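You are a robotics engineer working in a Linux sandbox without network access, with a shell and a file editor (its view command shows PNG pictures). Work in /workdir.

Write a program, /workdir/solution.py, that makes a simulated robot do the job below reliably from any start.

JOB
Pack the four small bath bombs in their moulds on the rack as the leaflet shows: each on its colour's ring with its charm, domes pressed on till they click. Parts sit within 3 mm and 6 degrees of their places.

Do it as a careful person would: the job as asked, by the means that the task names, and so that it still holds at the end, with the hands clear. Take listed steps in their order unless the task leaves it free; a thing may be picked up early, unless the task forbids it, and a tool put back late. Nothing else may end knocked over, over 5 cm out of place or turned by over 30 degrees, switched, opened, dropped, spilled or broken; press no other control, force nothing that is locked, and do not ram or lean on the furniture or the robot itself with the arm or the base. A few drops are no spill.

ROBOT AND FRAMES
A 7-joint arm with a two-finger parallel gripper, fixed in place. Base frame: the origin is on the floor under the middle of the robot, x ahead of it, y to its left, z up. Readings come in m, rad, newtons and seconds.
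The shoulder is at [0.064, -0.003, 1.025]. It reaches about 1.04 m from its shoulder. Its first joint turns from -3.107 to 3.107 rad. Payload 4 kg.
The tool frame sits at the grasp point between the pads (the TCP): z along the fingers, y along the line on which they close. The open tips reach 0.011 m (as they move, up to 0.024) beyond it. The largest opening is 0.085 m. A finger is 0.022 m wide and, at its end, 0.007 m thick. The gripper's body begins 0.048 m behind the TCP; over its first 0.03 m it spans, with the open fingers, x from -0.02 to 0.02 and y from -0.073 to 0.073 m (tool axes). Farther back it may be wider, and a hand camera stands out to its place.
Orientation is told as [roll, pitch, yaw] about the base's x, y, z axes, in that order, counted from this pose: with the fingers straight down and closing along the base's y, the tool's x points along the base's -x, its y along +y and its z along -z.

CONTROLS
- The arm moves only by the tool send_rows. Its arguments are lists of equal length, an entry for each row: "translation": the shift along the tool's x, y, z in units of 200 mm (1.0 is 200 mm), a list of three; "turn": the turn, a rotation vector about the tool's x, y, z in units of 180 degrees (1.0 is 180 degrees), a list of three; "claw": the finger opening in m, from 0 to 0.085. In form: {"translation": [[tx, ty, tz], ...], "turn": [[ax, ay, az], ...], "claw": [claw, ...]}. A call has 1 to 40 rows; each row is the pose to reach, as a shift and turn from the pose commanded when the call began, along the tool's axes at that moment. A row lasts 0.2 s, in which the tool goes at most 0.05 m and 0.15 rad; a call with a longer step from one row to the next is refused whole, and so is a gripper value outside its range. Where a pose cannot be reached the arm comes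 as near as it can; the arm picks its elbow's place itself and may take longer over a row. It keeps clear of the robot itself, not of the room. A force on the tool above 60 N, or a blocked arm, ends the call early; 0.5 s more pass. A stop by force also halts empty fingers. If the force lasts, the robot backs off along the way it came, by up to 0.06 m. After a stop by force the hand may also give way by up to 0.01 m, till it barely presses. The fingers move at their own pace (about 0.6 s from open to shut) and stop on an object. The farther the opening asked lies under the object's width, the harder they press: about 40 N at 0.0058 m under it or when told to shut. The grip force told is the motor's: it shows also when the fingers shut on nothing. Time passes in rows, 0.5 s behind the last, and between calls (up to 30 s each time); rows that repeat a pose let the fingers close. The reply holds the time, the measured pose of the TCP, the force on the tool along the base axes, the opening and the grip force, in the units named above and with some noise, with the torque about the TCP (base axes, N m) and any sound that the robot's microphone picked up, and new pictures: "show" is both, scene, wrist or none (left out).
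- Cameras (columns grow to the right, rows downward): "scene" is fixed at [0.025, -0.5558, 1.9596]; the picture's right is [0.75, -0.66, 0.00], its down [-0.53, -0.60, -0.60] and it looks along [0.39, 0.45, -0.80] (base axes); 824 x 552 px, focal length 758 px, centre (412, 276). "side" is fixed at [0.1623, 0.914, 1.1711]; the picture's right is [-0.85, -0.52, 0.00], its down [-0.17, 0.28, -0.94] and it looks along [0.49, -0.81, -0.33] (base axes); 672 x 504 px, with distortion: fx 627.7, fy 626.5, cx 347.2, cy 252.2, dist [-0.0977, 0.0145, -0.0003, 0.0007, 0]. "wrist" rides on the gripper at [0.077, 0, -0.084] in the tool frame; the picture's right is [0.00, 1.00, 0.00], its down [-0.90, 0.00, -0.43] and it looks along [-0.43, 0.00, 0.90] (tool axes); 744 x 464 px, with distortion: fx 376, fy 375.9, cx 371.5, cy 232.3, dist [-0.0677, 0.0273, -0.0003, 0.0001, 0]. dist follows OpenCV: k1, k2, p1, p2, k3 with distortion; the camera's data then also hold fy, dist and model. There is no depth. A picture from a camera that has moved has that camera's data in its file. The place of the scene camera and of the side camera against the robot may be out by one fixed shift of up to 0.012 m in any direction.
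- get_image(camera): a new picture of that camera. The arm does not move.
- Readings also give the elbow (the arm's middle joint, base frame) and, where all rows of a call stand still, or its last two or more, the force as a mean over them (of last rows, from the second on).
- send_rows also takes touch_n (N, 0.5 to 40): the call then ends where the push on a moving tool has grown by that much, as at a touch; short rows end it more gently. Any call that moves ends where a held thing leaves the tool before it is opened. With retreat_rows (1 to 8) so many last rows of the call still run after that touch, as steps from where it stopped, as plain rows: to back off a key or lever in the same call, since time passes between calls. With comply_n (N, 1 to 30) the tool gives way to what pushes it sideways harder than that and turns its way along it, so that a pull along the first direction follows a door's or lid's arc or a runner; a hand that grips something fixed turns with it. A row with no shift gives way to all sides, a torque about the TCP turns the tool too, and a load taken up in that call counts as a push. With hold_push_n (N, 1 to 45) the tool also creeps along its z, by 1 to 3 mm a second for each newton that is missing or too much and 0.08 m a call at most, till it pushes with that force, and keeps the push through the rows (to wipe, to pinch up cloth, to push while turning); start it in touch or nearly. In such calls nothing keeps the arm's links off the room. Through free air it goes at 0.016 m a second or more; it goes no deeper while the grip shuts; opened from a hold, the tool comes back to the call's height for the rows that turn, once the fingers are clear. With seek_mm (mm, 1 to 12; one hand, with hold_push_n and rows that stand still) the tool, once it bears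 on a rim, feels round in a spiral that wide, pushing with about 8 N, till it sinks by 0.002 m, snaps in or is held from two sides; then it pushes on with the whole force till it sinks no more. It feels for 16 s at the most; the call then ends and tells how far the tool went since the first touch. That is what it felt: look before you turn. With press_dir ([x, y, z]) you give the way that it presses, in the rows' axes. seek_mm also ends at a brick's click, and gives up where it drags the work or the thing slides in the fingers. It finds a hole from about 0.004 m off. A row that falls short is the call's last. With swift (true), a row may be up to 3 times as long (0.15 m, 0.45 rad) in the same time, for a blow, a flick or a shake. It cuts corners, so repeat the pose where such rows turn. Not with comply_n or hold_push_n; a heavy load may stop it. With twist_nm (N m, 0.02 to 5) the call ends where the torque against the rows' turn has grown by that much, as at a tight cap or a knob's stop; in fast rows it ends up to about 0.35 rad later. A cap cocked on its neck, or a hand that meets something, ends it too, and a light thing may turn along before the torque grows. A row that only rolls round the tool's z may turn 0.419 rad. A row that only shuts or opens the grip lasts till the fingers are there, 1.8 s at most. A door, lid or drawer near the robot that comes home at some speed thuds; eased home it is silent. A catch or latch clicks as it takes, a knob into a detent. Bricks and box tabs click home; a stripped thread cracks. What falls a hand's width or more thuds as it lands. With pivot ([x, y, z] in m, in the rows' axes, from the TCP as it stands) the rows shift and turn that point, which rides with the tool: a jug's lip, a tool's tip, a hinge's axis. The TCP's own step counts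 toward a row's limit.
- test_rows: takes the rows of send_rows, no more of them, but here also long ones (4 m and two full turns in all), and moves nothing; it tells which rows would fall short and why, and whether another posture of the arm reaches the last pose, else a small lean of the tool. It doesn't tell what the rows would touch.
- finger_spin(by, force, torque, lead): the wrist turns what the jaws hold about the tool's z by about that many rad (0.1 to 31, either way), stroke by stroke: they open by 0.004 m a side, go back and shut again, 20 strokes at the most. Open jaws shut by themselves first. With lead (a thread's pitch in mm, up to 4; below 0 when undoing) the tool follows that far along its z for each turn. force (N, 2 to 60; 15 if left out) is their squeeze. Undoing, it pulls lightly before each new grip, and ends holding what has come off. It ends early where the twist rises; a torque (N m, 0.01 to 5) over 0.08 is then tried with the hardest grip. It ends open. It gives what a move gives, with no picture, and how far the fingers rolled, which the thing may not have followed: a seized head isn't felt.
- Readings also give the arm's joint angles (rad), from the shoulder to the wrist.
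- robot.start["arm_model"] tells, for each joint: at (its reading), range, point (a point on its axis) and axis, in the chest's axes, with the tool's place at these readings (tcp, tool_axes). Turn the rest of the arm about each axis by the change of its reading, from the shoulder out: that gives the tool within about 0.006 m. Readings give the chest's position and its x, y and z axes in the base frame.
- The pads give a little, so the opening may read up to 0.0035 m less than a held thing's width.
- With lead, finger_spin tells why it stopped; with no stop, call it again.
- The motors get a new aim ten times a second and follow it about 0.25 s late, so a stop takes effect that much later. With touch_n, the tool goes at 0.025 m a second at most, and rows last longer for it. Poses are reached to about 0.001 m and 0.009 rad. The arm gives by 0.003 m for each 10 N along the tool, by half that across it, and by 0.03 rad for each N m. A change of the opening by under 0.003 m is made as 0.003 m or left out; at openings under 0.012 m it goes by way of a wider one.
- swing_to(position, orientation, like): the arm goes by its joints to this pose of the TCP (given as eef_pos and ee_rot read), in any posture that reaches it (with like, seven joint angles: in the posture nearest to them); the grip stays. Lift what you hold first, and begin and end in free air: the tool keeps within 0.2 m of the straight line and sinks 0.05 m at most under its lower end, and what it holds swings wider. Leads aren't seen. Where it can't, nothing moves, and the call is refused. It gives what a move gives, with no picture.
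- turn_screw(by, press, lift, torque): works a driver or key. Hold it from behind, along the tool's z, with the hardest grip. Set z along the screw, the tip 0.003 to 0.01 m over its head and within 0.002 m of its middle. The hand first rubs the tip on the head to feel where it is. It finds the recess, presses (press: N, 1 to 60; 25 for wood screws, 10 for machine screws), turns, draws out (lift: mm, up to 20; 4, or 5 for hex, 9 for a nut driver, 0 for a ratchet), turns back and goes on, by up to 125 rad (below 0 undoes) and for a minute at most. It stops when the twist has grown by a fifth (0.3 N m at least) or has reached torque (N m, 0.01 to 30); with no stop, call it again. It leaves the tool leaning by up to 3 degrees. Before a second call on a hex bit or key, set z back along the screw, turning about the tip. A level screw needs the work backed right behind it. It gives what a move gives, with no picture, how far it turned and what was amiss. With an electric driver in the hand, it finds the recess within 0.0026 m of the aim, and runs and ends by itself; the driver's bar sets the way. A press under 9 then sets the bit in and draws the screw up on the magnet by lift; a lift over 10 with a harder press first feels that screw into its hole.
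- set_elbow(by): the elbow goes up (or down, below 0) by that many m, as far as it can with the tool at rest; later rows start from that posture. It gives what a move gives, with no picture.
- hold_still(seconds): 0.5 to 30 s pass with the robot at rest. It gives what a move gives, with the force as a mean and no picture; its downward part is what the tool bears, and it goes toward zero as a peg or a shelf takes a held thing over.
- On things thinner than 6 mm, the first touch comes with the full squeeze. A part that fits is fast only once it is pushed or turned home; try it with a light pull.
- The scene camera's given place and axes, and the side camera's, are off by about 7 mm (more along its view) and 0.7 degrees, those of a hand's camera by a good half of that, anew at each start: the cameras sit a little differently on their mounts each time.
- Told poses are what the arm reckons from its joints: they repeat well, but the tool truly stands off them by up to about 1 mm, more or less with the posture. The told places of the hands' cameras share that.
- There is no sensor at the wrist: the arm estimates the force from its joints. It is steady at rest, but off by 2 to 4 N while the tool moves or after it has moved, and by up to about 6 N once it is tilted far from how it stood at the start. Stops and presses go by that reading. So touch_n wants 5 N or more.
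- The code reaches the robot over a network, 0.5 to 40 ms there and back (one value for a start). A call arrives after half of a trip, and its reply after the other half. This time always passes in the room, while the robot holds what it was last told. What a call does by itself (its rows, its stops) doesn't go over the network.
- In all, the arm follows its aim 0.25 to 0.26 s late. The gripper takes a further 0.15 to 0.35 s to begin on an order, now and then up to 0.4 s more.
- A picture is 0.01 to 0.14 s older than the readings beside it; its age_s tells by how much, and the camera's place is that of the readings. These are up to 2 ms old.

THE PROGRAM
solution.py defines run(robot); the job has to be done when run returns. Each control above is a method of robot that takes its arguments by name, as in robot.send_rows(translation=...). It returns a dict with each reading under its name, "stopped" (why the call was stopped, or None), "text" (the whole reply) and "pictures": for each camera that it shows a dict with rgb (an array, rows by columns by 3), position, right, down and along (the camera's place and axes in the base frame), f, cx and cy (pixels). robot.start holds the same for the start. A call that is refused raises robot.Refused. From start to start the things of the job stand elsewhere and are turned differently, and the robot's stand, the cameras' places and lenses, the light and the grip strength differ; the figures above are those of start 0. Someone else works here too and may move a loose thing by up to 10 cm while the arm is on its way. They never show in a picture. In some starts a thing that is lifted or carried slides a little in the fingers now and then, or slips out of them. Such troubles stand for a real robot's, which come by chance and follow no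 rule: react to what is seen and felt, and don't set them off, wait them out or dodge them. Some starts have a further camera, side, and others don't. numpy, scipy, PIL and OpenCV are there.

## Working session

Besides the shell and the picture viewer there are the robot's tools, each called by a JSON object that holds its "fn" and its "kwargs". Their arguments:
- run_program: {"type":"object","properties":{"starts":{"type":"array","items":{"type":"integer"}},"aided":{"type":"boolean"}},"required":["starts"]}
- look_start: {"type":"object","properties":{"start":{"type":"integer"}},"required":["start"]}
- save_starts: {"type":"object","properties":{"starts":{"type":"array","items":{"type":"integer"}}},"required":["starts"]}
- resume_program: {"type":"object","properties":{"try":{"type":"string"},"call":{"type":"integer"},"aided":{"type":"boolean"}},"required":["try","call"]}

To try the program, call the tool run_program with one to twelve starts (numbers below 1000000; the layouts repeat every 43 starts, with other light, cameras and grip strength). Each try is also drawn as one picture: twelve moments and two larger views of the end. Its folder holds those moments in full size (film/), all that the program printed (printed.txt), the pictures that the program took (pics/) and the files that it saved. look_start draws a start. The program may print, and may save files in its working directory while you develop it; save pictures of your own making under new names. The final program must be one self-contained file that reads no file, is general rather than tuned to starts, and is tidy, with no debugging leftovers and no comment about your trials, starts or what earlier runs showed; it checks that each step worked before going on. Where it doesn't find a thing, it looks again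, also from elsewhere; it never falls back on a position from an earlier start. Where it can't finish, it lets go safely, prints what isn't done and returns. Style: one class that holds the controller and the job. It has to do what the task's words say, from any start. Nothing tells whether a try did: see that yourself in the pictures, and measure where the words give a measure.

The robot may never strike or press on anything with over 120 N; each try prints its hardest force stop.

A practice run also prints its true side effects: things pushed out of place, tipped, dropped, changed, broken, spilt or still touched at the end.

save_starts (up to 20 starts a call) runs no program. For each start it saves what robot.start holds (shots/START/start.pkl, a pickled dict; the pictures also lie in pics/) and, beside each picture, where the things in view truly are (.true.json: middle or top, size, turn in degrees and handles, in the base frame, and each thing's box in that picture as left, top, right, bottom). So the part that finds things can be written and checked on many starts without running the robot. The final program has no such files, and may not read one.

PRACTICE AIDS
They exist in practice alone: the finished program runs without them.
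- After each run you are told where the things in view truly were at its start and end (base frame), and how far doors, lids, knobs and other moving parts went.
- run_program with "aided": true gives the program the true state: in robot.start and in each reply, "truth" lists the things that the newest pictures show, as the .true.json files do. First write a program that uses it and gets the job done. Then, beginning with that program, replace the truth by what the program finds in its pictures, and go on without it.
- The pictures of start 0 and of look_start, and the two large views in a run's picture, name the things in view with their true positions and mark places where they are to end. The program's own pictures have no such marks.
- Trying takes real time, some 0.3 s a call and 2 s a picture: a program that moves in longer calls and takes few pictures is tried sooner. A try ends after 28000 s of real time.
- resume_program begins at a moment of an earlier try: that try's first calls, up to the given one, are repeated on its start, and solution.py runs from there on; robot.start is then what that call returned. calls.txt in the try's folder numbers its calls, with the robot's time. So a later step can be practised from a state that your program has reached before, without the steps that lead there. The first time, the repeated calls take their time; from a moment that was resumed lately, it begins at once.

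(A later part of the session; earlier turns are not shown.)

```bash
cd /workdir && wc -l src/*.py && cat src/0_head.py src/1_motion.py
```

```text
  176 src/0_head.py
  200 src/1_motion.py
  225 src/2_vision.py
  276 src/3_parts.py
  166 src/4_plan.py
  425 src/5_job.py
 1468 total
"""Packs the four small bath bombs: cups, balls, charms, then domes pressed till they click.

Everything is found with the wrist camera. Lengths are in metres, in the base frame. A pose is a
record with a place p and axes R; a part's z axis points up when it sits as the leaflet shows.
"""
from types import SimpleNamespace as Record

import cv2
import numpy as np
from scipy.ndimage import map_coordinates
from scipy.spatial.transform import Rotation

MM = 0.001
DEG = np.pi / 180
UP = np.array([0.0, 0.0, 1.0])

# The robot.
FINGERS_DOWN = np.diag([-1.0, 1.0, -1.0])
SHOULDER = np.array([0.06, 0.0, 1.025])
UPPER_ARM, FOREARM, HAND = 0.4207, 0.3144, 0.3095
CAMERA_AT = np.array([0.0769, 0.0, -0.0846])
CAMERA_AXES = np.array([[0.0, -0.903, -0.43], [1.0, 0.0, 0.0], [0.0, -0.43, 0.903]])
OPEN, SQUEEZE, RELEASE, SPARES = 85 * MM, 5.5 * MM, 9 * MM, (14 * MM, 7 * MM)
TOUCH_N, PRESS_N, MOST_SLANT = 7.0, 42.0, 58 * DEG

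# The hand as balls (x, y, z, radius) in the tool frame. A finger's y counts from its pad, its z from its tip.
FINGER = np.array([(x, side * y, z, radius) for side in (-1, 1) for x, y, z, radius in
                   [(x, y, 0, 0) for x in (-11, -5.5, 0, 5.5, 11) for y in (0.01, 3.5, 7)]
                   + [(x, y, z, 0) for x in (-11, 11) for y in (0.01, 7) for z in (-6, -13, -22)]
                   + [(0, 10, -34, 13), (0, 17, -52, 17)]]) * MM
BULK = np.array([(0, y, -66, 26) for y in (-53, -20, 20, 53)] + [(0, 0, -100, 47), (85, 0, -97, 30)]
                + [(55, y, -160, 32) for y in (-25, 25)] + [(-45, 0, -120, 28)]
                + [(0, 0, z, 55) for z in (-150, -200, -255, -310)]) * MM

# The leaflet: each colour's charm, and its ring's place on the rack.
CHARMS = {"pink": "heart", "yellow": "flower", "green": "star", "blue": "fish"}
STAGES = ("cup", "ball", "charm", "dome")
STEPS = [(stage, colour) for stage in STAGES for colour in CHARMS]
PLACE_TOLERANCE, TURN_TOLERANCE, ATTEMPTS = 3 * MM, 6 * DEG, 10
RINGS = {colour: 43 * MM * np.array([x, y, 0.0]) for colour, x, y in
         (("pink", -1, 1), ("yellow", 1, 1), ("green", -1, -1), ("blue", 1, -1))}

# The things: sizes, and heights of the parts' middles over the rack's face when seated.
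RACK_HEIGHT, RACK_HALF, RING_OUTER, RING_INNER = 18 * MM, 86 * MM, 38.4 * MM, 24.6 * MM
TRAY_FLOOR, TRAY_RIM, TRAY_HALF, TRAY_CORNER = 4 * MM, 10 * MM, np.array([66, 150.5]) * MM, 16 * MM
STRIP_TOP, STRIP_AT, STRIP_HALF = 16 * MM, -40 * MM, np.array([12, 124]) * MM
PANEL_HEIGHT, PANEL_SCALE, LEAFLET_LEAN = 60 * MM, 0.6, 30 * DEG
LEAFLET_MIDDLE, LEAFLET_HALF = np.array([-126, 90]) * MM, np.array([212, 158]) * MM
BALL_RADIUS, HOLE_RADIUS, CUP_LIP = 23 * MM, 6.25 * MM, 25.3 * MM
BALL_PROFILE = (np.array([-90, -65, -42, -25, 0, 15, 50, 70, 90]) * DEG,
                np.array([23, 24, 24.1, 23.5, 23, 24, 24.8, 24.2, 23]) * MM)
PLATE, PEG_LENGTH, PEG_RADIUS = 8 * MM, 8 * MM, 4.5 * MM
RIMS = {"cup": (24.5 * MM, 13.4 * MM), "dome": (28 * MM, -23.3 * MM)}
HALF_HEIGHT = {"cup": 14 * MM, "ball": 23 * MM, "charm": 8 * MM, "dome": 25 * MM}
RADIUS = {"cup": 28.5 * MM, "ball": 23 * MM, "charm": 13 * MM, "dome": 29 * MM}
OUTER_CIRCLES = {"cup": ((17, -14), (28.5, -3), (28.5, 7), (25.3, 14)),
                 "ball": ((8, -23), (18, -16), (23, -7), (23, 7), (18, 17), (8, 23)),
                 "dome": ((29, -25), (29, -4), (25, 10.5), (14.5, 21), (0, 25))}
GRIP_BAND = {"cup": (-3 * MM, 7 * MM), "ball": (-6 * MM, 4 * MM), "charm": (0, PLATE), "dome": (-20 * MM, -4 * MM)}
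SEAT_HEIGHT = {"cup": 7 * MM, "ball": 24 * MM, "charm": 48 * MM, "dome": 41 * MM}
SYMMETRY = {"heart": 1, "flower": 6, "star": 5, "fish": 1}

# How far off a guess may be, in place and turn: coarse, close, shifted on its floor, slid in the hand (tool frame).
LOOSE = [10 * MM] * 3 + [0.2] * 3
NEAR = [3 * MM] * 3 + [0.1] * 3
SHIFTED = [4 * MM, 4 * MM, 0.4 * MM, 0.02, 0.02, 0.1]
IN_HAND = [0.4 * MM, 0.3 * MM, 2.5 * MM, 0.01, 0.08, 0.06]
RIM_IN_HAND = [0.02 * MM, 0.02 * MM, 2.5 * MM, 0.001, 0.005, 0.001]
POOR_FIT = 0.9

# Colours under white light: hue and its tolerance in degrees, least and most saturation.
COLOURS = {
    "pink ring": (-26, 14, 0.25, 0.70), "yellow ring": (51, 12, 0.45, 1.2),
    "green ring": (141, 20, 0.42, 1.2), "blue ring": (219, 12, 0.55, 1.2),
    "pink ball": (-20, 18, 0.17, 0.52), "yellow ball": (52, 15, 0.19, 0.60),
    "green ball": (143, 25, 0.15, 0.46), "blue ball": (211, 14, 0.22, 0.56),
    "heart": (-10, 9, 0.47, 1.2), "flower": (270, 25, 0.27, 1.2),
    "star": (27, 12, 0.45, 1.2), "fish": (185, 15, 0.24, 1.2),
}


def unit(v):
    return v / (np.linalg.norm(v, axis=-1, keepdims=True) + 1e-12)


def wrap(angle, period=2 * np.pi):
    return (angle + period / 2) % period - period / 2


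def ramp(value, zero, one):
    return np.clip((value - zero) / (one - zero), 0, 1)


def rot(vector):
    """Rotation matrices of rotation vectors."""
    vector = np.asarray(vector, float)
    return Rotation.from_rotvec(vector.reshape(-1, 3)).as_matrix().reshape(vector.shape + (3,))


def rotvec(R):
    return Rotation.from_matrix(R).as_rotvec()


def lean_to(axis):
    """Rotation vectors that take the vertical to these axes by the shortest way."""
    hinge = np.cross(UP, axis + [1e-9, 0, 0])
    return unit(hinge) * np.arccos(np.clip(axis[..., 2:], -1, 1))


def tilt(R):
    return np.arccos(np.clip(R[..., 2, 2], -1, 1))


def heading(R):
    """The turn about the vertical that is left of R once its lean is taken out."""
    return np.arctan2(R[..., 1, 0] - R[..., 0, 1], R[..., 0, 0] + R[..., 1, 1])


def pose(p, R=np.eye(3)):
    return Record(p=np.array(p, float), R=R)


def nudged(base, change):
    """A pose shifted by change[:3] and turned about its place by change[3:6]."""
    return pose(base.p + change[:3], rot(change[3:6]) @ base.R)


def placed(base, points):
    return points @ base.R.T + base.p


def joined(base, local):
    """A pose that is given in the frame of another."""
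    return pose(placed(base, local.p), base.R @ local.R)


def inverse(base):
    return pose(-base.p @ base.R, base.R.T)


def circle(radius, z=0.0, count=48):
    angle = np.linspace(0, 2 * np.pi, count, endpoint=False)
    return np.c_[radius * np.cos(angle), radius * np.sin(angle), np.full(count, z)]


def combinations(*values):
    """Every combination of the values, a row for each."""
    return np.stack(np.meshgrid(*values, indexing="ij"), -1).reshape(-1, len(values)).astype(float)


def sample(image, pixels):
    """Interpolated values of a picture at these pixels; zero outside it."""
    flat = pixels.reshape(-1, 2).astype(np.float32)
    rows = np.resize(flat, (len(flat) // 1000 + 1, min(len(flat), 1000), 2))
    values = cv2.remap(image, rows, None, cv2.INTER_LINEAR).reshape((-1,) + image.shape[2:])
    return values[:len(flat)].reshape(pixels.shape[:-1] + image.shape[2:])


def corner_gap(side, end):
    """Signed distance to a prism, from the signed distances to its side and to its end."""
    return np.hypot(np.maximum(side, 0), np.maximum(end, 0)) + np.minimum(np.maximum(side, end), 0)


def solve(residual, x, spread, steps=3):
    """Robust least squares. Residuals come in units of their noise; x is drawn to 0 with this spread."""
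    for _ in range(steps):
        r = residual(x)
        slope = np.stack([(residual(x + d) - r) / 1e-5 for d in np.eye(len(x)) * 1e-5])
        weighted = slope / (1 + r * r)
        x = x - np.linalg.solve(weighted @ slope.T + np.diag(spread ** -2.0), weighted @ r + x / spread ** 2)
    return x


class BathBombPacker:
    """The controller and the job."""

    def __init__(self, robot):
        self.robot = robot
        self.mount = np.zeros(6)            # how the wrist camera sits off its told pose
        self.white = np.full(3, 190.0)      # what white looks like to it
        self.table = SHOULDER[2] - 0.28     # only aims the first look; measured on the rack
        self.rack = self.tray = self.leaflet = None
        self.parts, self.keep_outs, self.models, self.offsets = [], [], {}, []
        self.held, self.clicks, self.packed = None, 0, {}
        self.absorb(robot.start)
        self.claw = min(self.width, OPEN)

    # ------------------------------------------------------------------ the arm

    def absorb(self, reply):
        """Take in a reply's readings. The tool's place is kept in step with the camera's."""
        R = Rotation.from_euler("xyz", reply["ee_rot"]).as_matrix() @ FINGERS_DOWN
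        self.picture = (reply.get("pictures") or {}).get("wrist")
        if self.picture is not None:
            self.offsets.append(self.picture["position"] - (reply["eef_pos"] + R @ CAMERA_AT))
        self.tool = pose(reply["eef_pos"] + np.mean(self.offsets or [0 * UP], 0), R)
        self.width, self.grip, self.force = reply["width"], reply["grasp_force"], np.array(reply["ft_force"])
        self.stopped = reply.get("stopped")
        heard = [line for line in reply.get("text", "").splitlines() if line.startswith("heard")]
        self.clicks += any("snap" in line or "click" in line for line in heard)

    def command(self, control, **arguments):
        """Make a call and take in its reply. False if it was refused or stopped."""
        try:
            self.absorb(control(**arguments))
        except self.robot.Refused as refusal:
            self.stopped, self.picture = f"refused: {refusal}", None
        return not self.stopped

    @staticmethod
    def tip(width):
        """How far the fingertips reach beyond the TCP at this opening."""
        return np.sqrt(0.0575 ** 2 - (width / 2 - 0.0055) ** 2) - 0.033

    @staticmethod
    def posture(p, R):
        """The elbow-up joint angles for tool poses, and how far the wrist is from the shoulder."""
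        x, y, z = np.moveaxis(p - HAND * R[..., 2] - SHOULDER, -1, 0)
        reach, q1 = np.sqrt(x * x + y * y + z * z), np.arctan2(y, x)
        q4 = np.arccos(np.clip((reach ** 2 - UPPER_ARM ** 2 - FOREARM ** 2) / (2 * UPPER_ARM * FOREARM), -1, 1))
        q2 = np.arctan2(np.hypot(x, y), z) - np.arctan2(FOREARM * np.sin(q4), UPPER_ARM + FOREARM * np.cos(q4))
        out = np.stack([np.cos(q1), np.sin(q1), 0 * q1], -1)
        across = np.cross(UP, out)
        forearm = out * np.sin(q2 + q4)[..., None] + UP * np.cos(q2 + q4)[..., None]
        in_tool = (forearm[..., None] * R).sum(-2)
        q5 = -np.arctan2((across * R[..., 2]).sum(-1), (np.cross(across, forearm) * R[..., 2]).sum(-1))
        q6, q7 = np.arccos(np.clip(in_tool[..., 2], -1, 1)), np.arctan2(in_tool[..., 1], in_tool[..., 0])
        return np.stack([q1, q2, 0 * q1, q4, q5, q6, q7], -1), reach

    def slack(self, p, R):
        """How far tool poses are from the arm's limits: 0 at a limit, 1 and more where it moves freely."""
        q, reach = self.posture(p, R)
        return np.min([(0.732 - reach) / 0.035, (reach - 0.265) / 0.05, (1.9 - abs(q[..., 4])) / 0.6,
                       (2.06 - q[..., 5]) / 0.2, (q[..., 5] - 0.25) / 0.4, (3.05 - abs(q[..., 6])) / 0.4], 0)

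    def wrist_travel(self, p, R, start=None):
        """How far the last joint has to turn to reach tool poses."""
        start = self.posture(self.tool.p, self.tool.R)[0][6] if start is None else start
        return abs(self.posture(p, R)[0][..., 6] - start)

    @staticmethod
    def line(start, goal, step, long_way=False):
        """Places and axes of the rows of a straight move; the turn about the vertical may go the long way round."""
        first, last = start.R @ FINGERS_DOWN, goal.R @ FINGERS_DOWN
        lean, relean = lean_to(first[:, 2]), lean_to(last[:, 2]) - lean_to(first[:, 2])
        turn = wrap(heading(last) - heading(first))
        turn -= long_way * np.copysign(2 * np.pi, turn)
        count = int(max(np.linalg.norm(goal.p - start.p) / step, (abs(turn) + np.linalg.norm(relean)) / 0.135)) + 1
        share = np.arange(1, count + 1)[:, None] / count
        return (start.p + (goal.p - start.p) * share,
                rot(lean + relean * share) @ rot(UP * (heading(first) + turn * share)) @ FINGERS_DOWN)

    def follow(self, places, turns, **options):
        """Send rows through these poses, with the options on the last call. False if the arm was stopped."""
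        places, turns = np.concatenate([places, places[-1:]]), np.concatenate([turns, turns[-1:]])
        for k in range(0, len(places), 40):
            p, R = places[k:k + 40], turns[k:k + 40]
            if k and not self.is_at(pose(places[k - 1], turns[k - 1])):
                break
            if not self.command(self.robot.send_rows, translation=((p - self.tool.p) @ self.tool.R / 0.2).tolist(),
                                turn=(rotvec(self.tool.R.T @ R) / np.pi).tolist(), claw=[float(self.claw)] * len(p),
                                **(options if k + 40 >= len(places) else {})):
                return False
        return True

    def is_at(self, goal):
        return np.linalg.norm(self.tool.p - goal.p) < 5 * MM and np.linalg.norm(rotvec(self.tool.R.T @ goal.R)) < 0.04

    def move(self, goal, step=0.02, **options):
        return self.follow(*self.line(self.tool, goal, step), **options)

    def rise(self, height):
        return self.move(pose(self.tool.p + UP * height, self.tool.R))

    def set_claw(self, opening):
        self.claw = np.clip(opening, 0, OPEN)
        self.follow(np.tile(self.tool.p, (2, 1)), np.tile(self.tool.R, (2, 1, 1)))

    def route(self, goal, opening):
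        """The rows of the lowest way to a pose that keeps clear of things and within the arm's limits."""
        start, obstacles, best = self.tool, self.obstacles(), None
        for lift, back, long_way in sorted(combinations([0, 0.02, 0.045, 0.08, 0.12, 0.18, 0.26], [0, 0.06, 0.13], [0, 1]).tolist(),
                                           key=lambda way: way[0] + way[1]):
            z = min(start.p[2], goal.p[2]) + lift
            corners = [pose([end.p[0] - shift, end.p[1], max(end.p[2], z)], end.R)
                       for end, shift in ((start, 0), (start, back), (goal, back), (goal, 0))]
            legs = [self.line(a, b, 0.035, long_way and k == 2)
                    for k, (a, b) in enumerate(zip([start] + corners, corners + [goal]))]
            places, turns = (np.concatenate(rows) for rows in zip(*legs))
            if abs(np.diff(self.posture(places, turns)[0][:, 6])).max() > 2:
                continue
            level = slice(len(legs[0][0]) - 1, -len(legs[4][0]))
            gap = self.hand_gap(places[level], turns[level], opening, obstacles, 0.01).min()
            if self.held is not None:
                load = places[level, None] + self.held.points @ np.swapaxes(turns[level], 1, 2)
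                gap = min(gap, self.gap(load, obstacles).min())
            fault = max(0.01 - gap, 0) / 0.01 + 3 * max(0.35 - self.slack(places, turns).min(), 0)
            if best is None or fault < best[0] - 0.05:
                best = fault, places, turns
            if fault < 0.05:
                break
        return best[1:] if best else self.line(start, goal, 0.035)

    def travel(self, goal, opening=OPEN, **options):
        """Go to a pose in free air, with empty fingers at this opening. False if the arm did not get there."""
        if self.held is None:
            if self.hand_gap(self.tool.p[None], self.tool.R[None], opening, self.obstacles())[0] < 5 * MM:
                self.rise(0.03)
            self.claw = min(opening, OPEN)
        for _ in range(2):
            if not self.follow(*self.route(goal, max(self.claw, self.width)), **options):
                return False
            if self.is_at(goal):
                return True
            self.go_home()
        return False

    def go_home(self):
        """Rise clear of everything and take up the elbow-up posture over the table."""
        home = pose([0.5, 0.0, SHOULDER[2] + 0.075], rot(UP * -25 * DEG) @ rot([0, 15 * DEG, 0]) @ FINGERS_DOWN)
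        self.rise(np.clip(home.p[2] - self.tool.p[2], 0, 0.08))
        self.move(pose([min(self.tool.p[0], home.p[0]), self.tool.p[1], home.p[2]], self.tool.R), 0.035)
        self.command(self.robot.swing_to, position=home.p.tolist(), like=self.posture(home.p, home.R)[0].tolist(),
                     orientation=Rotation.from_matrix(home.R @ FINGERS_DOWN).as_euler("xyz").tolist())

    # ------------------------------------------------------------------ keeping clear

    def block(self, at, half, height, corner=0.0, rounded=0.0):
        """An obstacle that stands on the table: a box, its upright edges or all its edges rounded."""
        return Record(p=np.append(at.p[:2], self.table), R=at.R, corner=corner, rounded=rounded,
                      half=np.append(np.subtract(half, corner + rounded) * np.ones(2), height - rounded))

    def obstacles(self, without=None):
        found = [Record(p=UP * (self.table - 1), R=np.eye(3), half=np.array([5.0, 5.0, 1.0]), corner=0.0, rounded=0.0)]
        if self.rack:
            found.append(self.block(self.rack, RACK_HALF, RACK_HEIGHT))
        if self.tray:
            found.append(self.block(self.tray, TRAY_HALF, TRAY_FLOOR))
            found.append(self.block(pose(placed(self.tray, np.array([STRIP_AT, 0, 0])), self.tray.R), STRIP_HALF, STRIP_TOP))
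            for side in circle(1.0, count=4).round():
                wall = pose(placed(self.tray, side * np.append(TRAY_HALF - 2.5 * MM, 0)), self.tray.R)
                found.append(self.block(wall, np.where(side[:2], 3 * MM, TRAY_HALF), TRAY_RIM + 0.5 * MM))
        if self.leaflet:
            found.append(Record(p=placed(self.leaflet, np.append(LEAFLET_MIDDLE, -0.15)), R=self.leaflet.R,
                                half=np.append(LEAFLET_HALF, 0.15), corner=0.0, rounded=3 * MM))
        for part in self.parts:
            if part is not without and (self.held is None or part is not self.held.part):
                kind = self.kind(part.name)
                radius = RADIUS[kind]
                top = part.p[2] - self.table + (HALF_HEIGHT[kind] if tilt(part.R) < 0.2 else max(radius, HALF_HEIGHT[kind]))
                rounded = {"ball": 0.7 * radius, "dome": radius}.get(kind, 0.0) * (tilt(part.R) < 0.2)
                if kind == "cup" and tilt(part.R) < 0.2:
                    found.append(self.block(pose(part.p), CUP_LIP, top, CUP_LIP))
                    top -= HALF_HEIGHT[kind] - GRIP_BAND[kind][1]
                found.append(self.block(pose(part.p), radius, top, radius - rounded, rounded))
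        return found

    @staticmethod
    def gap(points, obstacles, radii=0.0):
        """Signed distances of points, or of balls round them, from the nearest obstacle."""
        least = np.full(points.shape[:-1], 1.0)
        for thing in obstacles:
            beyond = abs((points - thing.p) @ thing.R) - thing.half
            side = corner_gap(beyond[..., 0], beyond[..., 1]) - thing.corner
            least = np.minimum(least, corner_gap(side, beyond[..., 2]) - thing.rounded)
        return least - radii

    def hand_gap(self, places, turns, opening, obstacles, allowance=0.0):
        """How clear the hand is of the obstacles at each pose; the arm's bulk is let off by the allowance."""
        opening = np.broadcast_to(opening, len(places))[:, None]
        fingers = np.stack(np.broadcast_arrays(
            FINGER[:, 0], FINGER[:, 1] + np.sign(FINGER[:, 1]) * opening / 2, FINGER[:, 2] + self.tip(opening)), -1)
        points = np.concatenate([fingers, np.broadcast_to(BULK[:, :3], (len(places), len(BULK), 3))], 1)
        return self.gap(places[:, None] + points @ np.swapaxes(turns, 1, 2), obstacles,
                        np.append(FINGER[:, 3], BULK[:, 3] - allowance / 2)).min(1)
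```

```bash
cd /workdir && cat src/2_vision.py
```

```text
    # ------------------------------------------------------------------ pictures

    def develop(self, picture):
        """Turn a wrist picture into a shot: the image, its camera, and where the fingers hide it."""
        u, _, vt = np.linalg.svd(np.array([picture["right"], picture["down"], picture["along"]]).T)
        shot = Record(raw=picture["rgb"], told=pose(picture["position"], u @ vt), maps={},
                      focal=np.array([picture["f"], picture.get("fy", picture["f"])]),
                      centre=np.array([picture["cx"], picture["cy"]]),
                      lens=np.array(picture.get("dist", np.zeros(5)), float))
        shot.eye = self.mounted(shot, self.mount)
        along = shot.eye.R[:, 2]
        shot.middle = shot.eye.p + along * (self.table - shot.eye.p[2]) / min(along[2], -0.3)
        shot.free = np.zeros(shot.raw.shape[:2], np.float32)
        shot.free[4:-4, 4:-4] = 1
        half, tip = self.width / 2, self.tip(self.width)
        for side in (-1, 1):
            pad = combinations([-0.012, 0.012], [half - 0.001, half + 0.009], [tip + 0.001, tip - 0.05])
            link = combinations([-0.02, 0.02], [half + 0.004, half + 0.02], [tip - 0.03, tip - 0.07])
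            knuckle = combinations([-0.02, 0.02], [0.08], [-0.04, -0.06])
            for corners in (pad, np.vstack([link, knuckle])):
                pixels = self.project(shot, placed(self.tool, corners * [1, side, 1]))
                cv2.fillConvexPoly(shot.free, cv2.convexHull(pixels.round().astype(np.int32)), 0)
        return shot

    @staticmethod
    def mounted(shot, mount):
        """The camera's pose, corrected by how it sits on its mount."""
        return pose(placed(shot.told, mount[:3]), shot.told.R @ rot(mount[3:6]))

    @staticmethod
    def project(shot, points, eye=None):
        eye = eye or shot.eye
        local = (points - eye.p) @ eye.R
        flat = np.clip(local[..., :2] / np.maximum(local[..., 2:], 1e-3), -2, 2)
        r2 = (flat * flat).sum(-1, keepdims=True)
        return shot.centre + shot.focal * flat * (1 + r2 * (shot.lens[0] + r2 * shot.lens[1]))

    @staticmethod
    def rays(shot, pixels):
        flat = bent = (pixels - shot.centre) / shot.focal
        for _ in range(5):
            r2 = (flat * flat).sum(-1, keepdims=True)
            flat = bent / (1 + r2 * (shot.lens[0] + r2 * shot.lens[1]))
        return unit(np.concatenate([flat, np.ones_like(r2)], -1)) @ shot.eye.R.T

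    def feature(self, shot, name):
        """A map of the picture: a colour's likelihood, a ring's chroma, paleness, brightness or bright lines."""
        if name in shot.maps:
            return shot.maps[name]
        if name == "rgb":
            result = cv2.GaussianBlur(shot.raw / self.white.astype(np.float32), (0, 0), 0.9)
        elif name == "hsv":
            result = cv2.cvtColor(self.feature(shot, "rgb"), cv2.COLOR_RGB2HSV)
        elif name == "contrast":
            result = np.log(self.feature(shot, "rgb") + 0.1)
        elif name == "dark":
            result = -self.feature(shot, "contrast").mean(2)
        elif name == "pale":
            result = self.feature(shot, "contrast").min(2)
        elif name == "lines":
            tops = cv2.morphologyEx(self.feature(shot, "pale"), cv2.MORPH_TOPHAT, np.ones((7, 7)))
            result = cv2.GaussianBlur(ramp(tops, 0.03, 0.15), (0, 0), 1.0)
        elif name in RINGS:
            rgb = self.feature(shot, "rgb")
            pure = cv2.cvtColor(np.float32([[[COLOURS[name + " ring"][0] % 360, 1, 1]]]), cv2.COLOR_HSV2RGB)[0, 0]
            result = rgb @ unit(pure - pure.mean()) / (cv2.blur(rgb.max(2), (25, 25)) + 0.05)
        else:
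            result = self.likeness(self.feature(shot, "hsv"), *COLOURS[name])
        shot.maps[name] = result.astype(np.float32)
        return shot.maps[name]

    @staticmethod
    def likeness(hsv, hue, tolerance, least, most):
        h, s, v = cv2.split(hsv)
        return (ramp(abs(wrap(h - hue, 360)), tolerance + 3, tolerance - 3) * ramp(v, 0.04, 0.1)
                * ramp(s, least - 0.07, least + 0.07) * ramp(s, most + 0.07, most - 0.07))

    def vote(self, shot, name, spots, points):
        """For a template of points put at each spot: the feature's mean there, and the share in view."""
        pixels = self.project(shot, spots[:, None] + points)
        free = sample(shot.free, pixels)
        return (sample(self.feature(shot, name), pixels) * free).sum(1) / (free.sum(1) + 1e-6), free.mean(1)

    def trace(self, shot, reach, loop, name, mark, shown=True):
        """Look across a closed curve, within reach pixels, for a feature's ridge, outward fall or any edge."""
        pixels = self.project(shot, loop)
        along = np.roll(pixels, -1, 0) - np.roll(pixels, 1, 0)
        normal = unit(along[:, ::-1] * [1, -1])
        zoom = max(0.17 / np.linalg.norm(loop[0] - shot.eye.p), 1.0)
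        normal *= zoom * np.sign((normal * (pixels - pixels.mean(0))).sum())
        offsets = np.arange(-reach - 3, reach + 3.1, 0.5)
        across = pixels[:, None] + offsets[:, None] * normal[:, None]
        profile = sample(self.feature(shot, name), across)
        if mark == "ridge":
            answer = 2.5 * (profile[:, 6:-6] - np.maximum(profile[:, :-12], profile[:, 12:]))
        elif mark == "fall":
            answer = profile[:, 3:-9] - profile[:, 9:-3]
        else:
            answer = np.linalg.norm(profile[:, 3:-9] - profile[:, 9:-3], axis=2)
        offsets = offsets[6:-6]
        best = offsets[(answer * (1 - 0.5 * (offsets / reach) ** 2)).argmax(1)]
        answer = answer * (abs(offsets - best[:, None]) <= 2.5)
        strength = answer.max(1)
        weight = np.maximum(answer - strength[:, None] / 2, 1e-9)
        shift = weight @ offsets / weight.sum(1)
        free = shown & (sample(shot.free, across).min(1) > 0.5)
        return Record(pixels=pixels + shift[:, None] * normal, normal=normal / zoom ** 2, free=free,
                      strength=strength, found=free & (strength > 0.07))

    def fit_curves(self, shots, curves, spread, reaches, start=0.0, eye=lambda shot, x: shot.eye):
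        """Fit a model's curves to the shots; curves(x, shot) lists (loop, feature, mark).

        Gives the change x of the model, and the share of the curves in view that the pictures bear out.
        """
        def misses(x):
            loops = [(shot, curve[0]) for shot in shots for curve in curves(x, shot)]
            return np.concatenate([((self.project(shot, loop, eye(shot, x)) - t.pixels) * t.normal).sum(1)[t.found]
                                   for (shot, loop), t in zip(loops, traces)])

        x = np.zeros(len(spread)) + start
        for reach in reaches:
            traces = [self.trace(Record(**{**vars(shot), "eye": eye(shot, x)}), reach, *curve)
                      for shot in shots for curve in curves(x, shot)]
            x = solve(lambda y: misses(y) / max(0.7, reach / 4), x, np.asarray(spread))
        free = np.concatenate([t.free for t in traces])
        return x, (abs(misses(x)) < 1.0).sum() / max(free.sum(), 0.4 * len(free))

    # ------------------------------------------------------------------ rack, tray and leaflet

    def spot_rack(self, shot, heights):
        """Search a picture for the four rings lying level at one of these heights."""
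        step, best = 4 * MM, Record(score=0.45, pose=None)
        for z in heights:
            span = np.arange(-0.3, 0.3, step)
            spots = combinations(shot.middle[0] + span, shot.middle[1] + span, [z])
            maps = {}
            for colour in RINGS:
                ring = self.vote(shot, colour + " ring", spots, circle(34 * MM, count=12))[0]
                beyond = self.vote(shot, colour + " ring", spots, circle(43 * MM, count=12))[0]
                maps[colour] = (ring - beyond).reshape(len(span), -1).astype(np.float32)
            for yaw in np.arange(0, 360, 3) * DEG:
                R, total = rot(UP * yaw), 0
                for colour, votes in maps.items():
                    dx, dy, _ = R @ RINGS[colour] / step
                    total = total + cv2.warpAffine(votes, np.array([[1, 0, -dy], [0, 1, -dx]]), votes.shape) / 4
                if total.max() > best.score:
                    best = Record(score=total.max(), pose=pose(spots[total.argmax()], R))
        return best.pose

    @staticmethod
    def ring_curves(rack, scale=1.0):
        return [(placed(rack, (circle(RING_OUTER) + at) * scale), colour, "fall") for colour, at in RINGS.items()]

    def fit_rack(self, shot, guess, height_spread=1e-6):
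        x, support = self.fit_curves([shot], lambda x, _: self.ring_curves(nudged(guess, x)),
                                     [0.02, 0.02, height_spread, 1e-6, 1e-6, 0.2], (8, 4, 3))
        return nudged(guess, x), support

    def fit_mount(self, shots, rack, height_spread):
        """Find how the camera sits on its mount from several pictures of the rings."""
        x, support = self.fit_curves(shots, lambda x, _: self.ring_curves(nudged(rack, x)),
                                     [0.02, 0.02, height_spread, 1e-5, 1e-5, 0.2] + [0.006] * 3 + [0.01] * 3,
                                     (16, 12, 8, 4, 3), eye=lambda shot, x: self.mounted(shot, self.mount + x[6:]))
        self.mount = self.mount + x[6:]
        for shot in shots:
            shot.eye = self.mounted(shot, self.mount)
        return nudged(rack, x), support

    def balance_white(self, shot, rack):
        pixels = self.project(shot, placed(rack, np.vstack([circle(5 * MM), circle(12 * MM)])))
        self.white = np.median(sample(shot.raw, pixels), 0)
        shot.maps.clear()

    @staticmethod
    def tray_outline(margin=0.0):
        edge = circle(1.0, count=160)[:, :2] * TRAY_HALF
        edge = edge / abs(edge / TRAY_HALF).max(1, keepdims=True)
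        core = np.clip(edge, TRAY_CORNER - TRAY_HALF, TRAY_HALF - TRAY_CORNER)
        return np.c_[core + unit(edge - core) * (TRAY_CORNER + margin), np.zeros(len(edge))]

    def fit_tray(self, shot, guess):
        x, support = self.fit_curves(
            [shot], lambda x, _: [(placed(nudged(guess, x), self.tray_outline()), "pale", "fall")],
            [0.01, 0.01, 1e-5, 1e-5, 1e-5, 0.1], (10, 5, 3))
        return nudged(guess, x) if support > 0.4 else None

    def spot_tray(self, shot):
        """Search a picture for the white tray that holds the balls and charms."""
        spots = self.floor_spots(shot.middle, 0.2, 8 * MM, [self.table + TRAY_RIM])
        inner, outer = self.tray_outline(-7 * MM)[::5], self.tray_outline(7 * MM)[::5]
        best = Record(score=0.5, pose=None)
        for yaw in np.arange(-30, 31, 3) * DEG:
            R = rot(UP * yaw)
            inside, share = self.vote(shot, "pale", spots, inner @ R.T)
            score = (inside - self.vote(shot, "pale", spots, outer @ R.T)[0]) * np.minimum(share / 0.8, 1)
            if score.max() > best.score:
                best = Record(score=score.max(), pose=pose(spots[score.argmax()], R))
        return best.pose and self.fit_tray(shot, best.pose)

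    def spot_leaflet(self, shot):
        """Search a picture for the leaflet's panel of four rings; its z axis points out of the face."""
        R = rot(UP * -90 * DEG) @ rot([90 * DEG - LEAFLET_LEAN, 0, 0])
        spots = self.floor_spots(shot.middle, 0.35, 4 * MM, [self.table + PANEL_HEIGHT])
        score = 0
        for colour, at in RINGS.items():
            points = (circle(34 * MM, count=10) + at) * PANEL_SCALE @ R.T
            score = score + np.prod(self.vote(shot, colour + " ring", spots, points), 0) ** 0.5 / 4
        guess = pose(spots[score.argmax()], R)
        x, support = self.fit_curves([shot], lambda x, _: self.ring_curves(nudged(guess, x), PANEL_SCALE),
                                     [0.02, 0.02, 1e-5, 1e-5, 1e-5, 0.2], (6, 4, 3))
        return nudged(guess, x) if score.max() > 0.55 and support > 0.6 else None

    def behind_leaflet(self, shot, spots):
        if self.leaflet is None:
            return np.zeros(len(spots), bool)
        eye, local = (shot.eye.p - self.leaflet.p) @ self.leaflet.R, (spots - self.leaflet.p) @ self.leaflet.R
        on_face = eye + (local - eye) * eye[2] / (eye[2] - local[:, 2:])
        return (local[:, 2] < 0) & (abs(on_face[:, :2] - LEAFLET_MIDDLE) < LEAFLET_HALF).all(1)

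    @staticmethod
    def floor_spots(middle, radius, step, heights):
        span = np.arange(-radius, radius, step)
        spots = combinations(span, span, heights)
        return spots[np.hypot(spots[:, 0], spots[:, 1]) < radius] + middle * [1, 1, 0]
```

```bash
cd /workdir && cat src/3_parts.py
```

```text
    # ------------------------------------------------------------------ the parts in pictures

    @staticmethod
    def kind(name):
        return "charm" if name in SYMMETRY else name.split()[-1]

    def spot_parts(self, name, shots, middle, radius):
        """Places within radius of middle where the shots show a part of this name, the likeliest first."""
        kind = self.kind(name)
        if kind in RIMS:
            feature, step, least, heights = "lines", 2.5 * MM, 0.3, HALF_HEIGHT[kind] + np.array([0, TRAY_FLOOR])
            inner = circle(*RIMS[kind], 20)
            outer = inner[::2] * [0.8, 0.8, 1]
        elif kind == "ball":
            feature, step, least, heights = name, 5 * MM, 0.55, np.array([25, 42, 65]) * MM
            inner, outer = np.vstack([circle(8 * MM, 0, 6), circle(18 * MM, 0, 10)]), circle(36 * MM, 0, 12)
        else:
            feature, step, least, heights = name, 4 * MM, 0.4, np.array([8, 20, 35, 50, 66]) * MM
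            inner, outer = circle(4 * MM, 3 * MM, 8), circle(22 * MM, 0, 10)
        spots = self.floor_spots(middle, radius, step, self.table + heights)
        total, views = 0, 0
        for shot in shots:
            inside, share = self.vote(shot, feature, spots, inner)
            seen = (share > 0.7) & ~self.behind_leaflet(shot, spots)
            total, views = total + seen * (inside - 0.6 * self.vote(shot, feature, spots, outer)[0]), views + seen
        score = total / np.maximum(views, 1) * (1 - 0.25 / np.maximum(views, 1)) - 0.5 * (spots[:, 2] - self.table)
        places = []
        while score.max() > least and len(places) < 6:
            places.append(spots[score.argmax()])
            score[np.linalg.norm((spots - places[-1])[:, :2], axis=1) < 45 * MM] = 0
        return places

    def fit_part(self, name, shots, guess, spread, search=False):
        """The part's pose near a guess, or None if the shots don't show it there.

        spread says how far off the guess may be, in place and turn; with search, any turn is tried.
        """
        kind = self.kind(name)
        if kind in RIMS:
            return self.fit_rim(kind, shots, guess, spread)
        if kind == "ball":
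            return self.fit_ball(name, shots, guess, spread)
        return self.fit_charm(name, shots, guess, spread, search)

    def fit_rim(self, kind, shots, guess, spread):
        """Cups and domes show as the bright line of their rim."""
        x, support = self.fit_curves(
            shots, lambda x, _: [(placed(nudged(guess, x), circle(*RIMS[kind], 72)), "pale", "ridge")],
            spread, (7, 4, 3, 2))
        return Record(**vars(nudged(guess, x)), support=support) if support > 0.55 else None

    @staticmethod
    def ball_outline(shot, ball):
        towards = shot.eye.p - ball.p
        sine = BALL_RADIUS / np.linalg.norm(towards)
        out = circle(np.sqrt(1 - sine ** 2), sine) @ rot(lean_to(unit(towards))).T
        return ball.p + out * np.interp(np.arcsin(out @ ball.R[:, 2]), *BALL_PROFILE)[:, None]

    def spot_hole(self, shots, centre):
        """The direction of a ball's hole, which shows as a dark disc in the shots, or None."""
        turns = rot(lean_to(self.directions(3000)))
        axes, total, views = turns[:, :, 2], 0, 0
        for shot in shots:
            inner, outer = (self.project(shot, centre + circle(radius, BALL_RADIUS, 16) @ np.swapaxes(turns, 1, 2))
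                            for radius in (HOLE_RADIUS - 1.2 * MM, HOLE_RADIUS + 1.2 * MM))
            dark = self.feature(shot, "dark")
            facing = (unit(shot.eye.p - centre - BALL_RADIUS * axes) * axes).sum(1)
            seen = (facing > 0.4) & (sample(shot.free, outer).min(1) > 0.5)
            total = total + seen * np.clip(sample(dark, inner) - sample(dark, outer), -0.1, 0.15).mean(1)
            views = views + seen
        score = total / np.maximum(views, 1)
        return axes[score.argmax()] if score.max() > 0.07 else None

    def fit_ball(self, name, shots, guess, spread):
        """A ball's place comes from its outline, its axis from its hole; a hole not seen is taken to face away."""
        def curves(x, shot):
            moved = nudged(ball, x)
            hole = placed(moved, circle(HOLE_RADIUS, BALL_RADIUS, 32))
            in_sight = axis is not None and unit(shot.eye.p - hole[0]) @ ball.R[:, 2] > 0.35
            outline = self.ball_outline(shot, moved)
            return [(outline, "contrast", "edge", outline[:, 2] > floor), (hole, "dark", "fall", in_sight)]

        x, _ = self.fit_curves(shots, lambda x, shot: [(self.ball_outline(shot, pose(guess.p + x, guess.R)), name, "fall")],
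                               spread[:3], (12, 6, 4))
        centre = guess.p + x
        floor = centre[2] - 2 * MM if self.on_rack(centre) else -1.0
        axis = self.spot_hole(shots, centre)
        away = -unit(sum(unit(shot.eye.p - centre) for shot in shots))
        ball = pose(guess.p, guess.R @ rot(lean_to((away if axis is None else axis) @ guess.R)))
        x, support = self.fit_curves(shots, curves, list(spread[:3]) + [0.1] * 3, (4, 3, 2), np.append(x, [0, 0, 0]))
        ball = nudged(ball, x)
        fill = np.array([self.vote(shot, name, ball.p[None], 0.75 * (self.ball_outline(shot, ball) - ball.p))
                         for shot in shots])
        if support < 0.45 or fill.prod(1).sum() < 0.6 * fill[:, 1].sum():
            return None
        return Record(**vars(ball), support=support, sure=axis is not None)

    @staticmethod
    def directions(count):
        """Unit vectors spread evenly over the sphere."""
        z = 1 - 2 * np.arange(count) / (count - 1)
        angle = np.arange(count) * np.pi * (3 - np.sqrt(5))
        return np.c_[np.sqrt(1 - z * z) * np.cos(angle), np.sqrt(1 - z * z) * np.sin(angle), z]

    @staticmethod
    def charm_outline(name):
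        t = np.linspace(0, 2 * np.pi, 72, endpoint=False)
        if name == "heart":
            y = 13 * np.cos(t) - 5 * np.cos(2 * t) - 2 * np.cos(3 * t) - np.cos(4 * t)
            return np.c_[12.4 * np.sin(t) ** 3, 0.775 * y + 1] * MM
        if name == "flower":
            off = wrap(t, np.pi / 3)
            radius = 8.5 * np.cos(off) + np.sqrt(4.3 ** 2 - (8.5 * np.sin(off)) ** 2)
            return np.c_[np.cos(t), np.sin(t)] * radius[:, None] * MM
        if name == "star":
            return circle(1.0, count=10)[:, 1::-1] * np.tile([13.2, 7.7], 5)[:, None] * MM
        side = np.array([(9.8, 4.3), (5, 7.6), (-0.8, 7.6), (-5.2, 5), (-8.3, 2.5), (-13, 7)])
        return np.vstack([(12.3, 0), side, (-11.7, 0), side[::-1] * [1, -1]]) * MM

    def charm_model(self, name):
        """A charm is a plate on a peg: the plate's two edges, a map of the distance to it, and its outer points."""
        if name not in self.models:
            plate = np.zeros((501, 501), np.uint8)
            cv2.fillPoly(plate, [(self.charm_outline(name) * 1e4 + 250).round().astype(np.int32)], 255)
            plate = (cv2.GaussianBlur(plate, (0, 0), 5) > 120).astype(np.uint8)
            inside, outside = (cv2.distanceTransform(m, cv2.DIST_L2, cv2.DIST_MASK_PRECISE) for m in (plate, 1 - plate))
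            outline = (cv2.findContours(plate, cv2.RETR_EXTERNAL, cv2.CHAIN_APPROX_NONE)[0][0][::10, 0] - 250) * 1e-4
            edges = [np.c_[outline, np.full(len(outline), z)] for z in (0.3 * MM, PLATE - 0.3 * MM)]
            hull = cv2.convexHull(outline.astype(np.float32), returnPoints=False).ravel()
            self.models[name] = Record(edges=edges, gaps=(outside - inside).astype(float) * 1e-4, corners=np.vstack(
                [edges[0][hull], edges[1][hull], circle(PEG_RADIUS - 0.5 * MM, -PEG_LENGTH, 12)]))
        return self.models[name]

    def charm_gaps(self, name, charm, points):
        """Signed distances of points from a charm's plate and from its peg."""
        local = (points - charm.p) @ charm.R
        cells = np.moveaxis(local[..., 1::-1], -1, 0) * 1e4 + 250
        side = map_coordinates(self.charm_model(name).gaps, cells, order=1, mode="nearest")
        plate = corner_gap(side + 0.5 * MM, abs(local[..., 2] - PLATE / 2) - PLATE / 2 + 0.5 * MM) - 0.5 * MM
        side = np.hypot(local[..., 0], local[..., 1]) - PEG_RADIUS
        return np.stack([plate, corner_gap(side + MM, abs(local[..., 2]) - PEG_LENGTH + MM) - MM])

    def silhouette(self, shot, name, near):
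        """Rays through the outline of the charm-coloured patch at a place, and which of them are its own edge."""
        centre = self.project(shot, near)
        size = 13 * MM * shot.focal[0] / np.linalg.norm(shot.eye.p - near)
        likeness = self.feature(shot, name)
        core = (cv2.circle(np.zeros_like(likeness), centre.astype(int), int(size), 1, -1) * likeness) > 0.25
        if name == "heart" and core.any():
            # The red table is only a few degrees of hue away, and the light shifts both.
            hsv = self.feature(shot, "hsv")
            limit = np.median(wrap(hsv[core, 0], 360)) + 3.5
            likeness = self.likeness(hsv, limit - 9, *COLOURS[name][1:])
        mask = (cv2.GaussianBlur(likeness, (0, 0), 1) * shot.free > 0.5).astype(np.uint8)
        mask = cv2.morphologyEx(mask, cv2.MORPH_OPEN, cv2.getStructuringElement(cv2.MORPH_ELLIPSE, (3, 3)))
        patches = [c for c in cv2.findContours(mask, cv2.RETR_EXTERNAL, cv2.CHAIN_APPROX_NONE)[0]
                   if 0.4 < cv2.contourArea(c) / size ** 2 < 7 and cv2.pointPolygonTest(c, centre, True) > -size
                   and cv2.arcLength(c, True) < 1.4 * cv2.arcLength(cv2.convexHull(c), True)]
        if not patches:
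            return None
        pixels = max(patches, key=cv2.contourArea)[:, 0].astype(float)
        pixels = (np.roll(pixels, 1, 0) + pixels + np.roll(pixels, -1, 0))[::len(pixels) // 70 + 1] / 3
        own = sample(cv2.erode(shot.free, np.ones((5, 5))), pixels) > 0.99
        return Record(shot=shot, pixels=pixels, own=own, rays=self.rays(shot, pixels[own]))

    def charm_guesses(self, name, views, near):
        """The poses whose outer points best fill the planes that touch the silhouettes."""
        normals, offsets = [0.1 * UP], [0.1 * near[2]]
        for view in views:
            for out in circle(1.0, count=14)[:, :2]:
                k = (view.pixels @ out).argmax()
                if view.own[k]:
                    a, b = self.rays(view.shot, view.pixels[k] + np.array([[out[1], -out[0]], [-out[1], out[0]]]))
                    normals.append(unit(np.cross(b, a)))
                    offsets.append(normals[-1] @ view.shot.eye.p)
        normals = np.array(normals)
        spins = rot(np.arange(0, 360 / SYMMETRY[name], 12)[:, None] * DEG * UP)
        turns = (rot(lean_to(self.directions(200)))[:, None] @ spins).reshape(-1, 3, 3)
        corners = self.charm_model(name).corners.T.astype(np.float32)
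        wanted = offsets - ((normals @ turns).astype(np.float32) @ corners).max(2)
        places = wanted @ np.linalg.pinv(normals).T
        misfit = abs(places @ normals.T - wanted).sum(1)
        guesses = []
        for _ in range(12):
            k = misfit.argmin()
            guesses.append(pose(places[k], turns[k]))
            misfit[(turns * turns[k]).sum((1, 2)) > 1 + 2 * np.cos(30 * DEG)] = np.inf
        return guesses

    def match_charm(self, name, views, guess, spread):
        """Move a charm till the silhouettes' rays graze it; a peg that points down may be hidden in a hole."""
        def misses(x):
            return self.charm_gaps(name, nudged(guess, x), nearest)[piece, every] - x[6]

        rays = np.vstack([view.rays for view in views])
        eyes = np.vstack([np.broadcast_to(view.shot.eye.p, view.rays.shape) for view in views])
        every, x, spread = np.arange(len(rays)), np.zeros(7), np.append(spread, 0.1 * MM)
        for noise in np.array([1.5, 1.5, 1, 0.7, 0.5, 0.4, 0.4, 0.4]) * MM:
            charm = nudged(guess, x)
            depths = ((charm.p - eyes) * rays).sum(1)[:, None] + np.arange(-16, 16.1, 0.8) * MM
            points = eyes[:, None] + depths[..., None] * rays[:, None]
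            gaps = self.charm_gaps(name, charm, points)
            plate, peg = gaps.min(2)
            piece = ((peg < plate) & ((abs(peg) < abs(plate)) | (tilt(charm.R) > 30 * DEG))).astype(int)
            nearest = points[every, gaps[piece, every].argmin(1)]
            x = solve(lambda y: misses(y) / noise, x, spread, 1)
        off = abs(misses(x)) / (0.4 * MM)
        return Record(**vars(nudged(guess, x)), misfit=np.log1p(off ** 2).mean(), support=(off < 2).mean())

    def sharpen_charm(self, name, views, charm, spread):
        """Fit the plate's edges that face the camera to the edges in the pictures."""
        def in_sight(shot, edge):
            points = placed(charm, edge)
            way = points[:, None] + unit(shot.eye.p - points)[:, None] * np.arange(2, 20, 1.5)[:, None] * MM
            return self.charm_gaps(name, charm, way).min((0, 2)) > -0.1 * MM

        edges = {id(view.shot.raw): [(edge, in_sight(view.shot, edge)) for edge in self.charm_model(name).edges]
                 for view in views}
        x, _ = self.fit_curves(
            [view.shot for view in views],
            lambda x, shot: [(placed(nudged(charm, x), edge), "contrast", "edge", shown)
                             for edge, shown in edges[id(shot.raw)]], spread, (2.5, 2, 1.5, 1.5))
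        return Record(**{**vars(charm), **vars(nudged(charm, x))})

    def best_match(self, name, views, guess, spread, search):
        """The charm's pose that fits these silhouettes best, with its lead over any pose that lies otherwise."""
        starts = [guess] + (self.charm_guesses(name, views, guess.p) if search else [])
        fits = [self.match_charm(name, views, start, spread) for start in starts]
        if search:
            best = min(fits, key=lambda fit: fit.misfit)
            over = rot([np.pi, 0, 0] if name == "fish" else [0, np.pi, 0])
            fits.append(self.match_charm(name, views, pose(placed(best, PLATE * UP), best.R @ over), spread))
            for fit in fits:
                sunk = self.table - placed(fit, self.charm_model(name).corners)[:, 2].min()
                fit.misfit += max(sunk - 1.5 * MM, 0) / (10 * MM) + self.peg_doubt(name, fit, views)
        best = min(fits, key=lambda fit: fit.misfit)
        best.views = views
        best.lead = min((fit.misfit - best.misfit for fit in fits
                         if self.turn_between(name, fit.R, best.R) > 25 * DEG), default=1.0)
        return best

    def fit_charm(self, name, shots, guess, spread, search):
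        """Glare or a like colour behind it can spoil a silhouette, so a poor fit is tried without each in turn."""
        views = [self.silhouette(shot, name, guess.p) for shot in shots]
        views = [view for view in views if view and view.own.sum() > 20]
        if not views:
            return None
        spread = [0.01] * 3 + [0.5] * 3 if search else spread
        best = self.best_match(name, views, guess, spread, search)
        while best.misfit > POOR_FIT and len(best.views) > 2:
            fewer = min((self.best_match(name, [view for view in best.views if view is not odd], guess, spread, search)
                         for odd in best.views), key=lambda fit: fit.misfit)
            if fewer.misfit > 0.7 * best.misfit:
                break
            best = fewer
        return self.sharpen_charm(name, best.views, best, spread) if best.support > 0.5 else None

    def peg_doubt(self, name, charm, views):
        """A peg that points up must have the charm's colour, and its edge has to show against the plate."""
        if tilt(charm.R) < 110 * DEG:
            return 0.0
        end = placed(charm, circle(PEG_RADIUS - 0.3 * MM, -PEG_LENGTH, 24))
        core = placed(charm, circle(PEG_RADIUS - 1.5 * MM, -PEG_LENGTH, 12))
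        colour = np.mean([sample(self.feature(v.shot, name), self.project(v.shot, core)).mean() for v in views])
        facing = max(views, key=lambda v: unit(charm.p - v.shot.eye.p) @ charm.R[:, 2]).shot
        edge = np.median(self.trace(facing, 1.5, end, "contrast", "edge").strength)
        return 0.5 * (1 - colour) + 0.4 * ramp(edge, 0.12, 0.05) - 0.1

    @staticmethod
    def turn_between(name, first, second, lean_weight=1.0):
        """The least turn that takes a part from one set of axes to the other, as far as one can tell them apart."""
        relative = first.T @ second
        if name not in SYMMETRY:
            return tilt(relative)
        return np.hypot(lean_weight * tilt(relative), wrap(heading(relative), 2 * np.pi / SYMMETRY[name]))
```

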